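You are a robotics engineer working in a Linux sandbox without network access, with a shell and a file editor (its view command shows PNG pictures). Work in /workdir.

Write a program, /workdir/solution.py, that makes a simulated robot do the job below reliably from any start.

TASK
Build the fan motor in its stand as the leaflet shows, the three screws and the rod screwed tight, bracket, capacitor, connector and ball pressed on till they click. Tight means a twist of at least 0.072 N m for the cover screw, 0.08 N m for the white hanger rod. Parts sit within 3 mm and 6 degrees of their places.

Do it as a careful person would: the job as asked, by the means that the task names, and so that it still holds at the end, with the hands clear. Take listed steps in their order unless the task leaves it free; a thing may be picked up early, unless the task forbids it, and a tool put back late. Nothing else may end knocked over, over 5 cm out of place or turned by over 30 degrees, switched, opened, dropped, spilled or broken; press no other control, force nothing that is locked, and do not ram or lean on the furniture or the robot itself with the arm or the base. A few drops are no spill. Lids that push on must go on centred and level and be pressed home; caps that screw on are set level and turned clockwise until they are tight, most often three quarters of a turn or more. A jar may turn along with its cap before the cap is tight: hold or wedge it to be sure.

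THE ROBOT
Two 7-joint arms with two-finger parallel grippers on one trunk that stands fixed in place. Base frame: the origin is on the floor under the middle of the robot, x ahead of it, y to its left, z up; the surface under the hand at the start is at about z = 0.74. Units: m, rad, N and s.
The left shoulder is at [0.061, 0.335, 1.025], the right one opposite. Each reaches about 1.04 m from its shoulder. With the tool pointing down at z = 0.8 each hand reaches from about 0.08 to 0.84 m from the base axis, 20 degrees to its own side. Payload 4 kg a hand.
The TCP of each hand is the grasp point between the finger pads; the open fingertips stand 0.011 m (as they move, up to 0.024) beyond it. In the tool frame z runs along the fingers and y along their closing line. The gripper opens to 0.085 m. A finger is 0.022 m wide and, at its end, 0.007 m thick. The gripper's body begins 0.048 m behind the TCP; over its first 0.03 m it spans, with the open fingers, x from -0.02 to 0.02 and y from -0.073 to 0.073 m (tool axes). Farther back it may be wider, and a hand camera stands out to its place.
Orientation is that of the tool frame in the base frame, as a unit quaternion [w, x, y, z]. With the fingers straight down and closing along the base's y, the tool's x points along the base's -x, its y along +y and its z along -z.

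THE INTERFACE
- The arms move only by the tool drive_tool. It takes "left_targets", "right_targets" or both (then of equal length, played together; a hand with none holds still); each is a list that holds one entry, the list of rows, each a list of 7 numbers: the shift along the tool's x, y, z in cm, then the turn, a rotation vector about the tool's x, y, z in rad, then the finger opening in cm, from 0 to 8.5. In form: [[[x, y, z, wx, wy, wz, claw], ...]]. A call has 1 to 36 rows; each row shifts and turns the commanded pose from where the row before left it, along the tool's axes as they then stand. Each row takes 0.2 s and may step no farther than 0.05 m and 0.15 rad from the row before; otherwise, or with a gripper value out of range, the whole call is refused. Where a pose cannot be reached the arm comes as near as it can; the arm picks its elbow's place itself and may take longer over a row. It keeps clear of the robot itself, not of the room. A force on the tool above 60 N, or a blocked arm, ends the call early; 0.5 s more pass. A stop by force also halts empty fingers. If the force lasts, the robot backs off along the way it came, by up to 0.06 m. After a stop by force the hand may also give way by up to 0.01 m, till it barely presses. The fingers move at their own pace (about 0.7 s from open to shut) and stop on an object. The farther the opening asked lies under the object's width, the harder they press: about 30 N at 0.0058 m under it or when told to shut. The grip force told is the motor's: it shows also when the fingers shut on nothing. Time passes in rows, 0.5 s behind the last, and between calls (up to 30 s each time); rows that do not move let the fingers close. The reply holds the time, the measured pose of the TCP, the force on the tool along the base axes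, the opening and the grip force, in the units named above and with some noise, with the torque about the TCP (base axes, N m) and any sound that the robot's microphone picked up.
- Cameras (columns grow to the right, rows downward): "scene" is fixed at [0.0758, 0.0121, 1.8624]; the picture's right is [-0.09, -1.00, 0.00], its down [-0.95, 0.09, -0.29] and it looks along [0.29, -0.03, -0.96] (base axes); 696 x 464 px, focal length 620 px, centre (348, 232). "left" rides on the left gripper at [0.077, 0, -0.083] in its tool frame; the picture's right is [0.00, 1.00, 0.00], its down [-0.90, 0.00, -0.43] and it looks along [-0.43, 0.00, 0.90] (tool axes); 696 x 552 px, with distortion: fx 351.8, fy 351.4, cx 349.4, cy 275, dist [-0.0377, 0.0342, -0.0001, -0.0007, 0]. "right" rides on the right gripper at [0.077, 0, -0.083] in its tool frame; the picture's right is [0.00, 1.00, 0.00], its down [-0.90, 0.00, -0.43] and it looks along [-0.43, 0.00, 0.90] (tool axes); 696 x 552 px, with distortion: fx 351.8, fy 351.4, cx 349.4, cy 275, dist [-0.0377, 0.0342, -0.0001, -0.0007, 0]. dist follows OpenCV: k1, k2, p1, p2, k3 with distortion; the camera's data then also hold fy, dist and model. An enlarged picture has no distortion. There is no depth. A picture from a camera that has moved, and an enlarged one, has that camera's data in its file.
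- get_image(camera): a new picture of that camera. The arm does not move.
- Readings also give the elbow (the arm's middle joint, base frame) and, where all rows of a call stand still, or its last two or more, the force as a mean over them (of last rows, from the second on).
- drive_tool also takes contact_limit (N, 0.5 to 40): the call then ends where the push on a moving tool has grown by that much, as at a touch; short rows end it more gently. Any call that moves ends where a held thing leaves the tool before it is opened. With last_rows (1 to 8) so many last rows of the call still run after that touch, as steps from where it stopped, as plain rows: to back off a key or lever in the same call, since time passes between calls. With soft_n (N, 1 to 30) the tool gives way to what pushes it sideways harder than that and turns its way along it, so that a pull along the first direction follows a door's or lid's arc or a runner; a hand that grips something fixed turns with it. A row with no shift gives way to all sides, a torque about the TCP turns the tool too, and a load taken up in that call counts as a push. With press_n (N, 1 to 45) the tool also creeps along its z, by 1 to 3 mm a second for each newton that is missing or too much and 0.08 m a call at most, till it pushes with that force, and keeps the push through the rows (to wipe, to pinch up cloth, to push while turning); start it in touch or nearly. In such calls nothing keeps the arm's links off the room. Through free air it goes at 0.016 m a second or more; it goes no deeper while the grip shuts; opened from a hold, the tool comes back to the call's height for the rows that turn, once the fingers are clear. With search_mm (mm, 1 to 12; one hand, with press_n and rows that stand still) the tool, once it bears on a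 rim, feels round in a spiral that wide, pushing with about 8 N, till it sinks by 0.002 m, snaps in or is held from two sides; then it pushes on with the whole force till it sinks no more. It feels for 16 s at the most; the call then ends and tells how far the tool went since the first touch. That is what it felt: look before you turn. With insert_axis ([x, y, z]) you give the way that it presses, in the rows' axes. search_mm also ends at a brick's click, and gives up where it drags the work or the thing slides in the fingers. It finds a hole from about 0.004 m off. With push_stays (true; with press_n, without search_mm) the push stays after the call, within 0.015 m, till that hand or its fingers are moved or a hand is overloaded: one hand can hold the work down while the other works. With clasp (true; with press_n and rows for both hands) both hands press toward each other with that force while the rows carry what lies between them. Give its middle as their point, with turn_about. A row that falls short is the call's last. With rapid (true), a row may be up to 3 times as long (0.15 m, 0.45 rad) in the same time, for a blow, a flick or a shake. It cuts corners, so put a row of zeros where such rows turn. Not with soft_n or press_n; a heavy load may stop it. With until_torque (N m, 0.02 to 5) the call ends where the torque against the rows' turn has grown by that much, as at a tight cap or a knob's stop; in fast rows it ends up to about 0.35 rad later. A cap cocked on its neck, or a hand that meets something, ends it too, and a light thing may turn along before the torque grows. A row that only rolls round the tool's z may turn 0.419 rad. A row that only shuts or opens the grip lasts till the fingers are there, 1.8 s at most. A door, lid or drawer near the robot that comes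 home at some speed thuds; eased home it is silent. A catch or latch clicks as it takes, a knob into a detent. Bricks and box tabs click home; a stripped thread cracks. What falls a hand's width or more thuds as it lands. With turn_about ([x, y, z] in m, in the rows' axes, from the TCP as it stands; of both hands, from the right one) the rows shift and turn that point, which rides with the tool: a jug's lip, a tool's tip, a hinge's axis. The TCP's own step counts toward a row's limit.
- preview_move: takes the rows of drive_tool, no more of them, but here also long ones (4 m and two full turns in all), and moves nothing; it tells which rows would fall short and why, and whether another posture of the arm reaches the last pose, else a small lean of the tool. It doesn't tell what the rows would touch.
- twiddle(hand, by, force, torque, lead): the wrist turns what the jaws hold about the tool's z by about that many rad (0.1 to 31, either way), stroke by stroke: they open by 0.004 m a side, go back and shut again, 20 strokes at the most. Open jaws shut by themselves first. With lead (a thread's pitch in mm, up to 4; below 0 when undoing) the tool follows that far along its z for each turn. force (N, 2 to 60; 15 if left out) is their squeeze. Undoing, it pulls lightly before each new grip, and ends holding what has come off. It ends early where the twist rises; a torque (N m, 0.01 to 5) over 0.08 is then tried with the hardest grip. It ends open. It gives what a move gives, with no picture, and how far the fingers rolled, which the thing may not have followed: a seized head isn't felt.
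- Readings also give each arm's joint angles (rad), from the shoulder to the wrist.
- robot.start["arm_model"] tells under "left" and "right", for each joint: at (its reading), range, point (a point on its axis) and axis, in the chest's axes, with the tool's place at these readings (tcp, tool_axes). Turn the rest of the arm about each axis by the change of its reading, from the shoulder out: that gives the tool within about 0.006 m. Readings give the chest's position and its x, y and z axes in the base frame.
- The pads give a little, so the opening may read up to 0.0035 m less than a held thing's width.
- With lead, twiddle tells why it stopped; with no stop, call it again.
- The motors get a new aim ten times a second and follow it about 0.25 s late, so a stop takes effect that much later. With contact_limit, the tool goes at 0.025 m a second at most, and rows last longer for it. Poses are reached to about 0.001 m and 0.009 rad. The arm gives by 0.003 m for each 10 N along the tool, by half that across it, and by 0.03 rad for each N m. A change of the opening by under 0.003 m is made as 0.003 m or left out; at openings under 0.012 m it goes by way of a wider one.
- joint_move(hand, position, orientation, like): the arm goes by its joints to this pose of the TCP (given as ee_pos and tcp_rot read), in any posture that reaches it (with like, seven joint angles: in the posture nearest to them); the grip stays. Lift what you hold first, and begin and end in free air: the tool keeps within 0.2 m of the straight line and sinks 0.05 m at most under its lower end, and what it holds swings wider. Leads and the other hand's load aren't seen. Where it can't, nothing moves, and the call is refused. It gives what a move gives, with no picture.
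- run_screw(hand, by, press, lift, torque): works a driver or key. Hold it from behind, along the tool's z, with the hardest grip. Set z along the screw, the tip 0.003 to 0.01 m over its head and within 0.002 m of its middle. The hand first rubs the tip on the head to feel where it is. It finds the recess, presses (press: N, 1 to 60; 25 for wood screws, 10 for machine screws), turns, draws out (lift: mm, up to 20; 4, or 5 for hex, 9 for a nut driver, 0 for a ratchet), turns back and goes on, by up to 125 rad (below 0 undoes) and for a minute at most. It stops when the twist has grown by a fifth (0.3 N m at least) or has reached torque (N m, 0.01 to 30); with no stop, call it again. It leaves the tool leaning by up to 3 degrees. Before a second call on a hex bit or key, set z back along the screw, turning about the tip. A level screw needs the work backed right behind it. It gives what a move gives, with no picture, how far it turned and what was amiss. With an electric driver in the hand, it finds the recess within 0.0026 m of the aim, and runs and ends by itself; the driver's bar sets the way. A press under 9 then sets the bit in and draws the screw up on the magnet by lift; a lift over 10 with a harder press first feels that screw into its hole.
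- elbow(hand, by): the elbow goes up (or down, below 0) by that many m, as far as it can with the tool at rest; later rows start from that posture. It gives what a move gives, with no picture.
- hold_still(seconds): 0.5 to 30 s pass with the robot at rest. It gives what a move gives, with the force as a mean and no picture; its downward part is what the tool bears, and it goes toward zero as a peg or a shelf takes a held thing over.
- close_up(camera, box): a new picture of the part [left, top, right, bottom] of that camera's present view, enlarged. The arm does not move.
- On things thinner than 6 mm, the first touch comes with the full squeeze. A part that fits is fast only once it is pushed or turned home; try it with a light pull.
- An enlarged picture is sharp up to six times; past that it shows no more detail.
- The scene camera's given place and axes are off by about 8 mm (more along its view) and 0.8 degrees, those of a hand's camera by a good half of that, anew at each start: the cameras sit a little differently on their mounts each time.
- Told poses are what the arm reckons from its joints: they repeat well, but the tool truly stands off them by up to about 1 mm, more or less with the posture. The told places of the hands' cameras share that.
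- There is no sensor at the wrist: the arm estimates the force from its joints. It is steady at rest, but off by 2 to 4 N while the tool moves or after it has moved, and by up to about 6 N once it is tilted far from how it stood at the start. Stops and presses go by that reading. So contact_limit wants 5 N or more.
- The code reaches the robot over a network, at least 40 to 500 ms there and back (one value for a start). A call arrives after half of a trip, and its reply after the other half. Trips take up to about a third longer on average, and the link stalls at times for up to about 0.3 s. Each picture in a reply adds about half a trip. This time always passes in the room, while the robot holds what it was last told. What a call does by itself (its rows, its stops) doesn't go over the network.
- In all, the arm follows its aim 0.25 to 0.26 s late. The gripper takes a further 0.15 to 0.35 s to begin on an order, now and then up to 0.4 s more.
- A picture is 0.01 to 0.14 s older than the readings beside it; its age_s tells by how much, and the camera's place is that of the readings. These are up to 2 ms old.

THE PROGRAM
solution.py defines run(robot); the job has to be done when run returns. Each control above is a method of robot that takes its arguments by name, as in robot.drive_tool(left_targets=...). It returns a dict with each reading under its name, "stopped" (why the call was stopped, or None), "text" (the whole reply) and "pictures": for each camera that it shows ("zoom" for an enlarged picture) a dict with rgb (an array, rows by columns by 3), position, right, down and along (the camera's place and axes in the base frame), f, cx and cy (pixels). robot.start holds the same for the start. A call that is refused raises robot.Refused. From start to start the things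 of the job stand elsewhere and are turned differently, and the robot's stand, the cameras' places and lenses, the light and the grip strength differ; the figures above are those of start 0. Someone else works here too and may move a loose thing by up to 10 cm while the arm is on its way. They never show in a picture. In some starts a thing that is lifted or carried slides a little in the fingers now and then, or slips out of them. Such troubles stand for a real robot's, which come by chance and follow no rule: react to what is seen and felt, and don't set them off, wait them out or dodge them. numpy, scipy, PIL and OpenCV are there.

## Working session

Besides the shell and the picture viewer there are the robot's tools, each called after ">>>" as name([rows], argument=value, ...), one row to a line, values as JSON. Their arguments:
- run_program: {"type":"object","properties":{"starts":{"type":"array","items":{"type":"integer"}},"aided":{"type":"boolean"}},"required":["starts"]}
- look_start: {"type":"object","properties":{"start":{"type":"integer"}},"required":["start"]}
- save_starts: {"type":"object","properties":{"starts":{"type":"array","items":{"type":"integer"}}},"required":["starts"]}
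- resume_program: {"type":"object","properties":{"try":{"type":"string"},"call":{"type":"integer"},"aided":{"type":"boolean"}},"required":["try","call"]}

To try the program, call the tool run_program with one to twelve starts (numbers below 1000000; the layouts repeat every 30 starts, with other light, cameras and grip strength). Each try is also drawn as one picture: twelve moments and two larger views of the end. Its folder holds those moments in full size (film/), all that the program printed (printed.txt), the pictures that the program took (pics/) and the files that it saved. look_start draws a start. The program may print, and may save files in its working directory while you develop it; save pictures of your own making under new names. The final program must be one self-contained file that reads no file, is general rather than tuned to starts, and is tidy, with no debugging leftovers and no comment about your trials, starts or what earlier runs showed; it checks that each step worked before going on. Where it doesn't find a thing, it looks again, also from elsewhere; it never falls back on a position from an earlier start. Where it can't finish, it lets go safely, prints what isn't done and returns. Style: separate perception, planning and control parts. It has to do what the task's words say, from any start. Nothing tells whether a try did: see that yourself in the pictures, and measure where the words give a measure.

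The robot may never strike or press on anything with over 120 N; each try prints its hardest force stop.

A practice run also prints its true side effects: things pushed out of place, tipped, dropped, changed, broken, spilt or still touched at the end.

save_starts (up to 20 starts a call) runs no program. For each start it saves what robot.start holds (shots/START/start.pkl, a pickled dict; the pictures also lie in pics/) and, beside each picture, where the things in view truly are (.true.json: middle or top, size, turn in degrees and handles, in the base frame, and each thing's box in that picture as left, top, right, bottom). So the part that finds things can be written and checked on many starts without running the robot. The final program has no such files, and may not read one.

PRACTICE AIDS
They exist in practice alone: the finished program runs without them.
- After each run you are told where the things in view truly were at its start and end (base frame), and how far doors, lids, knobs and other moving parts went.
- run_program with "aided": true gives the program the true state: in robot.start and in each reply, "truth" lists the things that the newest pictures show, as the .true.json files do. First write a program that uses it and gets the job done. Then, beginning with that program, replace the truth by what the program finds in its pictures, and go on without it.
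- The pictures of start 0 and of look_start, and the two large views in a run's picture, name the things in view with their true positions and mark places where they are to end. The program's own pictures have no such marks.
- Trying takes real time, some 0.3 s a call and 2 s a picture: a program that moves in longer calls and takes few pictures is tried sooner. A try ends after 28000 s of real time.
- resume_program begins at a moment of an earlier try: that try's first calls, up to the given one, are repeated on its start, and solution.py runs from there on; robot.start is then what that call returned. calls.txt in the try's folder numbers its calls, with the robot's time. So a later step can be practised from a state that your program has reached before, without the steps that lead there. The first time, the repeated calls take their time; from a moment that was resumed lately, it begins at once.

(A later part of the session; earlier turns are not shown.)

View /tmp/m1.png

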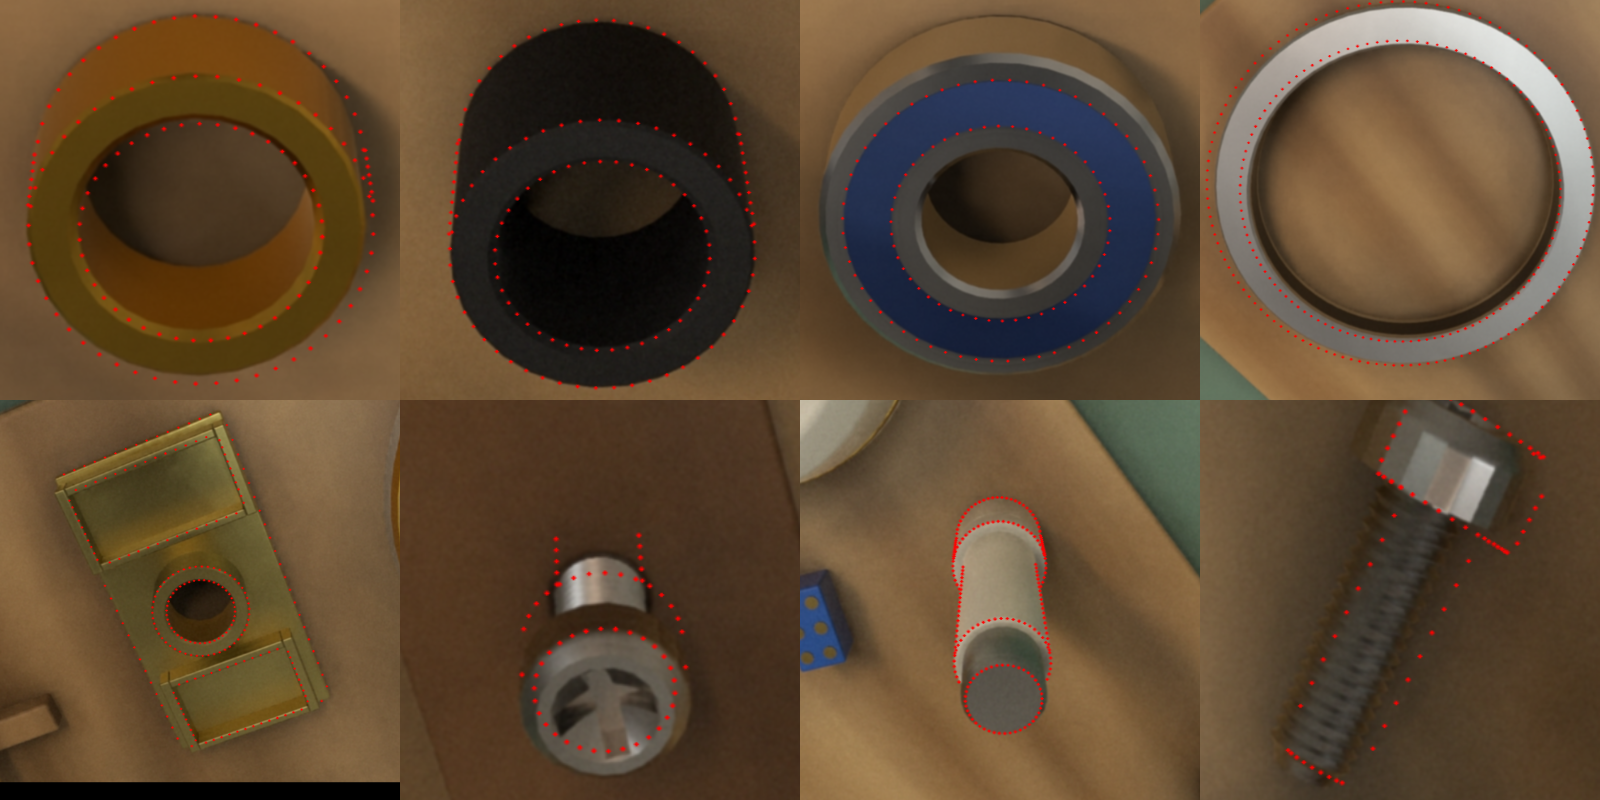

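```bash
cd /workdir; wc -l src/* dev/*.py; cat src/a_math.py src/b_solids.py
```

```text
  107 src/a_math.py
  152 src/b_solids.py
  130 src/c_parts.py
  220 src/d_perception.py
  158 src/f_control.py
   60 dev/ana0.py
   77 dev/arm1.py
   79 dev/arm2.py
   38 dev/base0.py
   40 dev/cal0.py
   10 dev/cal1.py
   44 dev/cal2.py
   18 dev/cal3.py
   24 dev/close.py
   32 dev/col.py
   31 dev/geo.py
   16 dev/kin.py
   26 dev/lib.py
   13 dev/m.py
   26 dev/mech.py
  217 dev/pre2.py
   53 dev/prof.py
   44 dev/prof2.py
   15 dev/rad.py
   16 dev/rect.py
   18 dev/show.py
   62 dev/t_collect.py
 1726 total
import itertools
from collections import namedtuple

import cv2
import numpy as np
from scipy import ndimage
from scipy.optimize import least_squares
from scipy.spatial.transform import Rotation

MM = 0.001
DEG = np.pi / 180
X, Y, Z = np.eye(3)


# ======================================================================================
# Geometry
# ======================================================================================

def unit(v):
    return v / np.maximum(np.linalg.norm(v, axis=-1, keepdims=True), 1e-12)


def turn(vector):
    """Rotation matrix of a rotation vector."""
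    return cv2.Rodrigues(np.asarray(vector, float))[0]


def turn_vector(matrix):
    return Rotation.from_matrix(matrix).as_rotvec()


def orthonormal(matrix):
    left, _, right = np.linalg.svd(matrix)
    return left @ right


def wrap(angle, period=2 * np.pi):
    return (angle + period / 2) % period - period / 2


def heading(angle):
    return np.array([np.cos(angle), np.sin(angle), 0.0])


def bearing_of(v):
    return np.arctan2(v[1], v[0])


def angle_between(a, b):
    return np.arccos(np.clip(unit(a) @ unit(b), -1, 1))


def swing(a, b):
    """The smallest rotation that takes direction a to direction b."""
    axis = np.cross(a, b)
    if np.linalg.norm(axis) < 1e-9:
        axis = np.cross(a, X if abs(a[0]) < 0.9 else Y)
    return turn(unit(axis) * angle_between(a, b))


class Pose:
    """A rigid transform."""

    def __init__(self, p=(0, 0, 0), R=None):
        self.p = np.array(p, float)
        self.R = np.eye(3) if R is None else np.array(R, float)

    def __matmul__(self, other):
        if isinstance(other, Pose):
            return Pose(self.p + self.R @ other.p, self.R @ other.R)
        return np.asarray(other) @ self.R.T + self.p

    def inv(self):
        return Pose(-self.R.T @ self.p, self.R.T)

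    def shifted(self, step):
        return Pose(self.p + step, self.R)

    def turned(self, R, about):
        return Pose(about + R @ (self.p - about), R @ self.R)

    @property
    def axis(self):
        return self.R[:, 2]

    @property
    def tilt(self):
        return angle_between(self.axis, Z)

    @property
    def yaw(self):
        return bearing_of((swing(self.axis, Z) @ self.R)[:, 0])


def upright(p, yaw=0.0):
    return Pose(p, turn(Z * yaw))


def pointing_down(p, bearing):
    """Tool pose with the fingers straight down and the camera on the side of the bearing."""
    return Pose(p, turn(Z * bearing) @ np.diag([1.0, -1.0, -1.0]))


def lean_and_bearing(tool):
    """Splits a tool's orientation into its lean from straight down and its bearing."""
    lean = swing(-Z, tool.axis)
    return turn_vector(lean), bearing_of((lean.T @ tool.R)[:, 0])


# ======================================================================================
# Shapes: solids to keep clear of, edges and colours to look for (figures in mm)
# ======================================================================================

class Turned:
    """A solid of revolution about its z axis, given by its outline as (radius, height)."""

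    CELL = 0.25 * MM

    def __init__(self, *outline, at=Pose()):
        outline = np.array(outline, float) * MM
        self.inverse = at.inv()
        self.low = np.array([0, outline[:, 1].min() - 2 * MM])
        cells = (outline - self.low) / self.CELL
        inside = np.zeros(cells.max(0).astype(int)[::-1] + 9, np.uint8)
        cv2.fillPoly(inside, [np.round(cells).astype(np.int32)], 1)
        self.table = (ndimage.distance_transform_edt(1 - inside) - ndimage.distance_transform_edt(inside)).T
        self.table = (self.table + inside.T) * self.CELL
        radius, (bottom, top) = outline[:, 0].max(), (outline[:, 1].min(), outline[:, 1].max())
        self.skin = at @ np.vstack([ring_points(r, z, 5 * MM) for r, z in along(outline, 5 * MM)])

    def distance(self, points):
        local = self.inverse @ points
        cells = (np.stack([np.hypot(local[..., 0], local[..., 1]), local[..., 2]], -1) - self.low) / self.CELL
        near = np.clip(np.round(cells), 0, np.array(self.table.shape) - 1).astype(int)
        beyond = np.maximum(np.abs(cells - near) - 0.5, 0) * self.CELL
        here = self.table[near[..., 0], near[..., 1]]
        return np.where(here > 0, np.hypot(here, np.linalg.norm(beyond, axis=-1)), here)


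class Block:
    """A box, given by its spans along x, y and z."""

    def __init__(self, *spans, at=Pose()):
        self.at, self.inverse, self.spans = at, at.inv(), np.sort(np.array(spans, float)) * MM
        self.middle, self.half = self.spans.mean(1), np.ptp(self.spans, axis=1) / 2

    @property
    def skin(self):
        return self.surface(5 * MM)

    def surface(self, spacing):
        counts = np.ceil(2 * self.half / spacing).astype(int) + 1
        grid = np.stack(np.meshgrid(*(np.linspace(-1, 1, n) for n in counts)), -1).reshape(-1, 3)
        return self.at @ (self.middle + self.half * grid[np.abs(grid).max(1) == 1])

    def distance(self, points):
        out = np.abs(self.inverse @ points - self.middle) - self.half
        return np.linalg.norm(np.maximum(out, 0), axis=-1) + np.minimum(out.max(-1), 0)


def tube(bore, radius, bottom, top, at=Pose()):
    return Turned((bore, bottom), (radius, bottom), (radius, top), (bore, top), at=at)


def along(corners, spacing):
    """Points along a polyline."""
    return np.vstack([np.linspace(a, b, int(np.linalg.norm(b - a) / spacing) + 2)
                      for a, b in zip(corners[:-1], corners[1:])])


def ring_points(radius, height, spacing):
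    count = int(max(8, 2 * np.pi * radius / spacing))
    angles = (np.arange(count) + 0.5) * 2 * np.pi / count
    return np.c_[radius * np.cos(angles), radius * np.sin(angles), np.full(count, height)]


def circle(radius, height, x=0, y=0):
    """An edge, as rows of point and direction."""
    points = ring_points(radius * MM, height * MM, np.sqrt(radius) * 0.4 * MM)
    return np.c_[points + np.array([x, y, 0]) * MM, unit(np.cross(Z, points))]


def segment(start, end):
    start, end = np.array(start) * MM, np.array(end) * MM
    length = np.linalg.norm(end - start)
    points = np.linspace(start, end, int(2.5 * np.sqrt(length / MM)) + 2)[1:-1]
    return np.c_[points, np.tile((end - start) / length, (len(points), 1))]


def frame(xs, ys, height):
    corners = [(xs[0], ys[0], height), (xs[1], ys[0], height), (xs[1], ys[1], height), (xs[0], ys[1], height)]
    return np.vstack([segment(corners[k - 1], corners[k]) for k in range(4)])


def box_edges(half_x, half_y, bottom, top):
    posts = [segment((i * half_x, j * half_y, bottom), (i * half_x, j * half_y, top)) for i in (-1, 1) for j in (-1, 1)]
    return np.vstack([frame((-half_x, half_x), (-half_y, half_y), z) for z in (bottom, top)] + posts)


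def thrice(edges):
    """Edges repeated at the three ears."""
    return np.vstack([(edges.reshape(-1, 3) @ turn(Z * angle).T).reshape(-1, 6) for angle in EAR_ANGLES])


def band(height, *radii):
    return np.vstack([ring_points(r * MM, height * MM, r * MM * 0.4) for r in radii])


def spots(xs, ys, zs):
    return np.array(list(itertools.product(xs, ys, zs)), float) * MM


class Shape:
    """What a thing is like. Paints are (colour, whether it shows, where); limbs are the round
    walls (radius, height, radius, height) whose outline depends on where they are seen from."""

    def __init__(self, name, solids, edges=(), limbs=(), paints=(), turns=0, lies=(Pose(),)):
        self.name, self.solids, self.limbs, self.paints = name, solids, limbs, paints
        self.edges = np.vstack([np.zeros((0, 6)), *edges])
        self.turns = turns      # how often it looks the same in a full turn; 0 for a round thing
        self.lies = lies        # how it may rest on a level top at height 0
        self.skin = np.vstack([solid.skin for solid in solids])
        self.middle = np.array([0, 0, (self.skin[:, 2].min() + self.skin[:, 2].max()) / 2])
        self.size = np.linalg.norm(self.skin - self.middle, axis=1).max()

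    def distance(self, points):
        return np.min([solid.distance(points) for solid in self.solids], axis=0)

    def hides(self, points, eye):
        """Which of the points this shape hides from the eye."""
        steps = 0.8 * MM * 1.3 ** np.arange(20)
        steps = steps[steps < 2 * self.size + np.linalg.norm(points - self.middle, axis=1).max()]
        return (self.distance(points[:, None] + unit(eye - points)[:, None] * steps[:, None]) < -0.2 * MM).any(1)

    def outline(self, eye):
        """The edges that can be seen from the eye."""
        edges = [self.edges]
        for r0, z0, r1, z1 in self.limbs:
            facing = (r0 * MM + (r1 - r0) / (z1 - z0) * (eye[2] - z0 * MM)) / max(np.hypot(*eye[:2]), MM)
            if abs(facing) < 0.8:
                for angle in bearing_of(eye) + np.arccos(facing) * np.array([-1, 1]):
                    edges.append(segment(heading(angle) * r0 + Z * z0, heading(angle) * r1 + Z * z1))
        edges = np.vstack(edges)
        end_on = np.abs(np.sum(unit(eye - edges[:, :3]) * edges[:, 3:], axis=1)) > 0.96
        return edges[~end_on & ~self.hides(edges[:, :3], eye)]


class Thing:
    """A shape at a place."""

    def __init__(self, shape, pose, quality=1.0):
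        self.shape, self.pose, self.quality = shape, pose, quality

    @property
    def middle(self):
        return self.pose @ self.shape.middle

    def distance(self, points):
        return self.shape.distance(self.pose.inv() @ points)
```

```bash
cd /workdir; cat src/c_parts.py src/d_perception.py
```

```text
EAR_ANGLES = np.array([0, 120, 240]) * DEG
EAR_RADIUS = 78 * MM
BENCH_TOP = 0.74


def ears(bottom, top):
    return [Block((66, 86.4), (-8, 8), (bottom, top), at=upright((0, 0, 0), angle)) for angle in EAR_ANGLES]


def ear_edges(hole, height):
    sides = [segment((68, y, height), (82, y, height)) for y in (-8, 8)]
    return thrice(np.vstack([circle(hole, height, x=78)] + sides))


def lying(axis, angle, height, middle):
    """A way to rest: turned over about an axis, with its middle (mm up its own z) at that height."""
    R = turn(axis * angle * DEG)
    return Pose((height * Z - R @ Z * middle) * MM, R)


def pocket(near, far, half):
    walls = [((-half - 2, half + 2), (y, y + 2 * np.sign(y - other))) for y, other in ((near, far), (far, near))]
    walls += [((x, x + 2 * np.sign(x)), (near, far)) for x in (-half, half)]
    return [Block(xs, ys, (0, 9)) for xs, ys in walls]


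LOWER_COVER = Shape(
    'lower cover',
    [Turned((0, -29), (68, -29), (68, 0), (63.1, 0), (63.1, -7), (55, -7), (44, -24), (22, -24), (22, -16),
            (18.7, -16), (18.7, -24), (0, -24)), Block((-95, 95), (-95, 95), (-41, -29))] + ears(-29, 0),
    edges=[circle(68, 0), circle(63.1, 0), ear_edges(2.06, 0)],
    paints=[('pale', True, band(0, 65.5)), ('pale', False, band(-15, 50)), ('pale', True, band(-24, 33)),
            ('pale', False, band(-29, 92))],
    turns=3, lies=[Pose((0, 0, 41 * MM))])

BEARING = Shape(
    'bearing', [tube(7.5, 17.5, 0, 11)],
    edges=[circle(15, 11), circle(10.4, 11)],
    paints=[('blue', True, band(11, 12.7)), ('blue', False, band(11, 5, 20))])

RING = Shape(
    'rotor ring', [tube(51, 62, 0, 14)],
    edges=[circle(61.7, 14), circle(51.3, 14)],
    paints=[('pale', True, band(14, 56.5)), ('pale', False, band(14, 25, 42))])

STATOR = Shape(
    'stator', [Turned((0, 0), (7.4, 0), (7.4, 8), (50, 8), (50, 26.4), (45, 30), (10, 30), (10, 33), (7.4, 33),
                      (7.4, 101), (6, 104), (0, 104))],
    edges=[circle(50, 26.4), circle(18, 30), circle(6, 104)], limbs=[(7.4, 36, 7.4, 100)],
    paints=[('copper', True, band(29, 24, 39)), ('copper', False, band(29, 14, 58)), ('pale', True, band(30, 14))])

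SPACER = Shape(
    'spacer', [tube(7.5, 11, 0, 10)],
    edges=[circle(10.85, 9.85), circle(7.65, 9.85), circle(10.9, 0.2)], limbs=[(11, 0, 11, 10)],
    paints=[('brass', True, band(10, 9.2)), ('brass', False, band(5, 17))])

UPPER_COVER = Shape(
    'upper cover', [Turned((11.3, 0), (67.7, 0), (67.7, 10.2), (62, 13.5), (46, 19.6), (22.5, 24), (22.5, 36.6),
                           (11.3, 36.6))] + ears(0, 10.3),
    edges=[circle(67.7, 10.2), circle(45.9, 19.6), circle(40.1, 20.6), circle(11.3, 36.6), ear_edges(2.7, 10.3)],
    paints=[('pale', True, band(16, 55, 32)), ('brass', True, band(20, 43)), ('pale', False, band(10, 80))],
    turns=3)

SCREW = Shape(
    'screw', [Turned((0, 0), (2.5, 0), (2.5, 15), (4.4, 15), (4.4, 18.5), (3.7, 20), (0, 20))],
    edges=[circle(4.35, 15), circle(3.7, 20), circle(2.0, 0)], limbs=[(2.4, 1, 2.4, 15), (4.35, 15, 4.35, 19)],
    paints=[('steel', True, spots([0], [0], [2, 5, 8, 11, 14])), ('steel', True, band(17.5, 1.5))],
    lies=[lying(Y, 81, 3.3, 10), Pose()])

COLLAR = Shape(
    'collar', [tube(7.5, 11, 0, 18)],
    edges=[circle(10.85, 17.85), circle(7.65, 17.85), circle(10.9, 0.2)], limbs=[(11, 0, 11, 18)],
    paints=[('black', True, band(18, 9.2)), ('black', False, band(9, 19))])

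BRACKET = Shape(
    'bracket', [Block((-20, 20), (-38, 38), (0, 3)), tube(7.5, 11, 0, 14)] + pocket(17, 35, 17.6)
    + pocket(-17.5, -35, 14.6),
    edges=[circle(10.9, 14), circle(7.7, 14), frame((-20, 20), (-38, 38), 3), frame((-17.6, 17.6), (17, 35), 9),
           frame((-14.6, 14.6), (-35, -17.5), 9)],
    paints=[('lime', True, spots([-15, 15], [-10, 0, 10], [3])), ('lime', True, spots([-8, 8], [-26, 26], [3])),
            ('lime', False, band(3, 48))],
    turns=1)

CAPACITOR = Shape(
    'capacitor', [Block((-17, 17), (-8, 8), (0, 26))],
    edges=[box_edges(16.85, 7.85, 0.15, 25.85)],
    paints=[('black', True, spots([-15, 0, 15], [-6, 6], [2, 24]))],
    turns=2, lies=[Pose(), lying(X, 90, 8, 13)])

CONNECTOR = Shape(
    'connector', [Block((-14, 14), (-8, 8), (0, 18))],
    edges=[box_edges(13.85, 7.85, 0.15, 17.85)] + [circle(2.2, 18, x, y) for x in (-9, 0, 9) for y in (-4, 4)],
    paints=[('blue', True, spots([-12.5, -4.5, 4.5, 12.5], [-5, 0, 5], [18])), ('blue', False, band(9, 24))],
    turns=2)

ROD = Shape(
    'rod', [Turned((7.5, 0), (14, 0), (14, 30), (10.9, 30), (10.9, 100), (9, 100), (9, 117), (7.9, 118), (0, 118),
                   (0, 25), (7.5, 25))],
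    edges=[circle(7.9, 118), circle(10.9, 100), circle(14, 30), circle(14, 0)],
    limbs=[(10.9, 30, 10.9, 100), (14, 0, 14, 30)],
    paints=[('pale', True, spots([0], [0], [10, 30, 50, 70, 90, 110])), ('pale', False, band(60, 30))])

BELL = Shape(
    'bell', [Turned((53, 0), (55, 0), (55, 8), (48.9, 43.6), (40, 52), (16, 56), (16, 70), (11.1, 70), (11.1, 52),
                    (46, 43))],
    edges=[circle(16, 70), circle(11.1, 70), circle(55, 0)], limbs=[(55, 8, 48.9, 43.6)],
    paints=[('pale', True, band(52, 25, 40)), ('pale', False, band(0, 75)), ('pale', False, band(70, 6))])

BALL = Shape(
    'ball', [Turned((9.2, 0), (17, 0), (23.4, 12), (23.4, 22), (9.2, 22))],
    edges=[circle(23.4, 22), circle(9.2, 22)],
    paints=[('black', True, band(22, 13, 20)), ('black', False, band(15, 32))])

STRIP = Shape(
    'screw strip', [Block((-12, 12), (-50, 50), (0, 7))],
    edges=[frame((-12, 12), (-50, 50), 7)],
    paints=[('brown', True, spots([-7, 7], [-44, -20, 20, 44], [7])), ('brown', False, spots([-20, 20], [-30, 0, 30], [0]))],
    turns=2)

DRIVER = Shape(
    'screwdriver', [Turned((0, -101), (3, -99), (3, 0), (13, 3), (12, 24), (16.5, 55), (17, 92), (10, 102), (0, 103)),
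                    Block((2, 21), (-22, 22), (-74, -66)), Block((2, 21), (-22, 22), (50, 75))],
    edges=[], limbs=[(3, -95, 3, 0), (12.5, 4, 12, 24), (12, 24, 16.3, 55), (16.3, 55, 17, 90)],
    paints=[('brass', True, spots([0], [-5, 5], [8, 16, 96])), ('black', True, spots([0], [-7, 7], [40, 55, 70]))],
    lies=[lying(Y, 88, 20, 0)])

BOARD = Shape(
    'board', [Block((-160, 160), (-170, 170), (0, 8))], edges=[frame((-160, 160), (-170, 170), 8)], turns=2)


# ======================================================================================
# Perception
# ======================================================================================

# Spans of log(red / green), log(blue / green) and log brightness against the picture's median.
COLOURS = {
    'pale': ((-0.13, 0.08), (-0.14, 0.2), (-0.15, 9)),
    'black': ((-0.13, 0.09), (-0.1, 0.22), (-9, -0.25)),
    'steel': ((-0.13, 0.09), (-0.13, 0.2), (-9, 9)),
    'blue': ((-9, -0.1), (0.3, 9), (-9, 9)),
    'brass': ((0.0, 0.38), (-9, -0.48), (-9, 9)),
    'lime': ((-0.13, 0.1), (-0.6, 0.15), (-0.5, 9)),
    'copper': ((0.33, 9), (-9, 0), (-9, 9)),
    'brown': ((0.15, 0.4), (-0.35, 0), (-9, -0.2)),
    'wood': ((0.05, 0.35), (-0.45, -0.05), (-0.5, 0.5)),
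    'green': ((-0.4, -0.13), (-0.2, 0.1), (-0.7, 0.7)),
}
COLOUR_BLUR = np.array([0.03, 0.05, 0.1])


class View:
    """An enlarged picture with the place of its camera."""

    def __init__(self, picture, camera_error=Pose(), white=np.ones(3)):
        axes = np.array([picture['right'], picture['down'], picture['along']]).T
        self.told = Pose(picture['position'], orthonormal(axes))
        self.camera = self.told @ camera_error
        self.focal, self.centre = picture['f'], np.array([picture['cx'], picture['cy']]) - 0.5
        self.rgb = cv2.GaussianBlur(picture['rgb'].astype(np.float32), (0, 0), 0.9)
        self.size = np.array(self.rgb.shape[1::-1])
        self.white, self.blinds, self.maps = white, [], {}

    def project(self, points):
        seen = self.camera.inv() @ points
        return seen[..., :2] / np.maximum(seen[..., 2:], 0.01) * self.focal + self.centre

    def inside(self, pixels):
        return np.all((pixels > 2) & (pixels < self.size - 3), axis=-1)

    def pixel_size(self, point):
        return (self.camera.inv() @ point)[2] / self.focal

    def ground(self, pixels, height):
        rays = np.c_[(pixels - self.centre) / self.focal, np.ones(len(pixels))] @ self.camera.R.T
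        return self.camera.p + rays * (height - self.camera.p[2]) / np.minimum(rays[:, 2:], -0.3)

    def colour(self, name):
        """How much each pixel is of that colour, from 0 to 1."""
        if name not in self.maps:
            red, green, blue = cv2.split(np.log((self.rgb + 8) / np.float32(self.white)))
            share = 1
            for value, (low, high), blur in zip((red - green, blue - green, green - np.median(green)),
                                                COLOURS[name], COLOUR_BLUR):
                share = share * np.clip(0.5 + np.minimum(value - low, high - value) / np.float32(2 * blur), 0, 1)
            self.maps[name] = share
        return self.maps[name]

    def grain(self, blur):
        """The direction of the edges near each pixel, as the cosine and sine of twice its angle."""
        blur = round(max(blur, 0.8), 1)
        if blur not in self.maps:
            light = np.log(self.rgb + 30)
            dx, dy = cv2.Sobel(light, -1, 1, 0, scale=1 / 8), cv2.Sobel(light, -1, 0, 1, scale=1 / 8)
            xx, yy, xy = (cv2.GaussianBlur(product.sum(2), (0, 0), blur) for product in (dx * dx, dy * dy, dx * dy))
            self.maps[blur] = np.dstack([xx - yy, 2 * xy]) / (xx + yy + 0.025 ** 2)[..., None]
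        return self.maps[blur]

    def project_shifted(self, points, shifts):
        seen = np.float32(self.camera.inv() @ points) + np.float32(shifts @ self.camera.R)[:, None]
        return seen[..., :2] * (np.float32(self.focal) / np.maximum(seen[..., 2:], 0.01)) + np.float32(self.centre)

    def paint_score(self, shape, pose, shifts=np.zeros((1, 3))):
        """How well the colours agree with a thing at each of the shifts, from 0 to 1."""
        scores = []
        for name, shows, points in shape.paints:
            pixels = self.project_shifted(pose @ points, shifts)
            share = sample(self.colour(name), pixels)
            scores.append(((share if shows else 1 - share) * self.inside(pixels)).mean(1))
        return np.prod(scores, axis=0) ** (2 / max(len(scores), 2))

    def edge_score(self, shape, pose, shifts=np.zeros((1, 3)), slack=0.0):
        """The share of a thing's edges that the picture bears out, at each of the shifts."""
        points, directions = self.outline(shape, pose)
        if len(points) < 8:
            return np.zeros(len(shifts))
        du, dv = unit(self.project(points + directions * 0.1 * MM) - self.project(points)).T
        pixels = self.project_shifted(points, shifts)
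        grain = sample(self.grain(slack / self.pixel_size(pose.p)), pixels)
        agreement = grain[..., 0] * (dv * dv - du * du) - grain[..., 1] * 2 * du * dv
        return (np.maximum(agreement, 0) ** 2 * self.inside(pixels)).mean(1)

    def outline(self, shape, pose):
        """Points and directions of the edges that this view can show of a thing."""
        edges = shape.outline(pose.inv() @ self.camera.p)
        points, directions = pose @ edges[:, :3], edges[:, 3:] @ pose.R.T
        clear = np.ones(len(points), bool)
        for blind in self.blinds:
            inverse = blind.pose.inv()
            clear &= ~blind.shape.hides(inverse @ points, inverse @ self.camera.p)
        return points[clear], directions[clear]

    def edge_offsets(self, points, directions, reach):
        """How far from each point, across its edge, the picture shows an edge."""
        across = unit(np.cross(directions, points - self.camera.p))
        pixel = self.pixel_size(points.mean(0))
        reach = max(reach / pixel, 2)
        steps = np.arange(-int(reach) - 2, int(reach) + 3)
        pixels = self.project(points[:, None] + across[:, None] * steps[:, None] * pixel)
        profile = sample(self.rgb, pixels)
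        slope = np.linalg.norm(profile[:, 2:] - profile[:, :-2], axis=2) / (profile.mean((1, 2))[:, None] + 30)
        before, here, after = slope[:, :-2], slope[:, 1:-1], slope[:, 2:]
        merit = ((here >= before) & (here > after)) * here * np.exp(-(steps[2:-2] / reach) ** 2)
        best = np.arange(len(points)), merit.argmax(1)
        fine = 0.5 * (before[best] - after[best]) / np.minimum(before[best] - 2 * here[best] + after[best], -1e-6)
        weight = np.clip(merit[best] / 0.1 - 0.3, 0, 1) * self.inside(pixels).all(1)
        return (steps[2:-2][best[1]] + np.clip(fine, -1, 1)) * pixel, across, weight


def sample(image, pixels):
    flat = pixels.reshape(-1, pixels.shape[-2], 2).astype(np.float32)
    values = cv2.remap(image, flat, None, cv2.INTER_LINEAR, borderMode=cv2.BORDER_REPLICATE)
    return values.reshape(pixels.shape[:-1] + image.shape[2:])


def fit(shape, pose, views, reach=2 * MM, leeway=(5 * MM,) * 3 + (0.3,) * 3, axes=np.eye(3)):
    """Moves a thing till its edges lie on those in the views. The leeway says how far it may be
    expected to shift along and to turn about the axes."""
    start, stiffness = pose, (0.3 * MM / np.array(leeway)) ** 2
    for reach in np.geomspace(reach, 0.3 * MM, 7):
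        middle = pose @ shape.middle
        rows, offsets, weights = [np.zeros((0, 6))], [[]], [[]]
        for view in views:
            points, directions = view.outline(shape, pose)
            if len(points):
                offset, across, weight = view.edge_offsets(points, directions, reach)
                rows.append(np.c_[across @ axes, np.cross(points - middle, across) @ axes])
                offsets.append(offset)
                weights.append(weight)
        rows, offsets, weights = np.vstack(rows), np.concatenate(offsets), np.concatenate(weights)
        back = np.r_[(start @ shape.middle - middle) @ axes, turn_vector(start.R @ pose.R.T) @ axes]
        step = np.zeros(6)
        for _ in range(4):
            trust = weights / (1 + ((offsets - rows @ step) / (reach / 3)) ** 2)
            step = np.linalg.solve(rows.T @ (rows * trust[:, None]) + np.diag(stiffness),
                                   rows.T @ (trust * offsets) + stiffness * back)
        pose = pose.turned(turn(axes @ step[3:]), middle).shifted(axes @ step[:3])
    return pose


def quality(shape, pose, views):
    return np.mean([view.edge_score(shape, pose)[0] * (0.4 + 0.6 * view.paint_score(shape, pose)[0]) for view in views])


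def grid(low, high, step):
    x, y = np.meshgrid(*(np.arange(low[k], high[k] + step / 2, step) for k in (0, 1)), indexing='ij')
    return np.c_[x.ravel(), y.ravel(), np.zeros(x.size)]


def sightings(view, shape, floor, most, near=None):
    """The likeliest places of a shape that rests at the floor's height: first by colour, then by edges."""
    corners = view.ground(view.size * np.array([[0, 0], [0, 1], [1, 0], [1, 1]]), floor)
    coarse, fine = np.clip(shape.size / 5, 2 * MM, 6 * MM), max(0.7 * MM, shape.size / 50)
    low, high = (corners.min(0), corners.max(0)) if near is None else (near[0] - near[1], near[0] + near[1])
    places = grid(low, high, coarse) + Z * floor
    places = places[view.inside(view.project(places))]
    nudges = grid(-coarse * np.ones(2), coarse * np.ones(2), fine)
    found = []
    for lie in shape.lies if len(places) else ():
        period = 2 * np.pi / shape.turns if shape.turns else 2 * np.pi * (0.1 < lie.tilt < 3)
        count = int(period * shape.size / (2 * coarse)) + 1
        yaws = np.arange(count) * period / count
        scores = np.array([view.paint_score(shape, upright((0, 0, 0), yaw) @ lie, places) for yaw in yaws])
        for _ in range(most):
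            best = scores.max(0).argmax()
            place, fitness = places[best], scores[:, best].copy()
            if fitness.max() < 0.25:
                break
            scores[:, np.linalg.norm(places - place, axis=1) < max(0.8 * shape.size, 3 * coarse)] = 0
            steps = int(coarse / fine) + 1 if period else 1
            trials = []
            for yaw in yaws[fitness >= 0.7 * fitness.max()]:
                for offset in ((np.arange(steps) + 0.5) / steps - 0.5) * period / count:
                    pose = upright(place, yaw + offset) @ lie
                    score = view.edge_score(shape, pose, nudges, fine / 2) + 0.3 * view.paint_score(shape, pose, nudges)
                    trials.append((score.max(), pose.shifted(nudges[score.argmax()])))
            found.append(max(trials, key=lambda trial: trial[0])[1])
    return found


def settle(shape, pose, views, reach):
    """Fits a thing that rests level, or leaning if that explains the views better."""
    def judged(start):
        fitted = fit(shape, start, views, reach)
        return Thing(shape, fitted, quality(shape, fitted, views))

    best = judged(pose)
    if 0.1 < best.quality < 0.7:
        pivot = pose @ shape.paints[0][2].mean(0)
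        leaning = [judged(pose.turned(turn(heading(k * np.pi / 3) * 25 * DEG), pivot)) for k in range(6)]
        best = max([best] + leaning, key=lambda thing: thing.quality - 0.05 * (thing is not best))
    return best


def calibrate(views, guess):
    """How the camera sits off its told place, from views of the lower cover; and that cover's pose."""
    marks = np.array([heading(angle) * EAR_RADIUS for angle in EAR_ANGLES])
    seen = [(view.camera.inv() @ pose) @ marks for view, pose in zip(views, guess)]

    def unpack(x):
        return Pose(x[:3], turn(x[3:6])), upright(x[6:9], x[9])

    def misses(x):
        error, cover = unpack(x)
        return np.concatenate([((view.told @ error) @ points - cover @ marks).ravel()
                               for view, points in zip(views, seen)] + [x[:6] * 0.01])

    result = least_squares(misses, np.r_[np.zeros(6), guess[0].p, guess[0].yaw], x_scale=MM)
    return *unpack(result.x), np.abs(result.fun).max()
```

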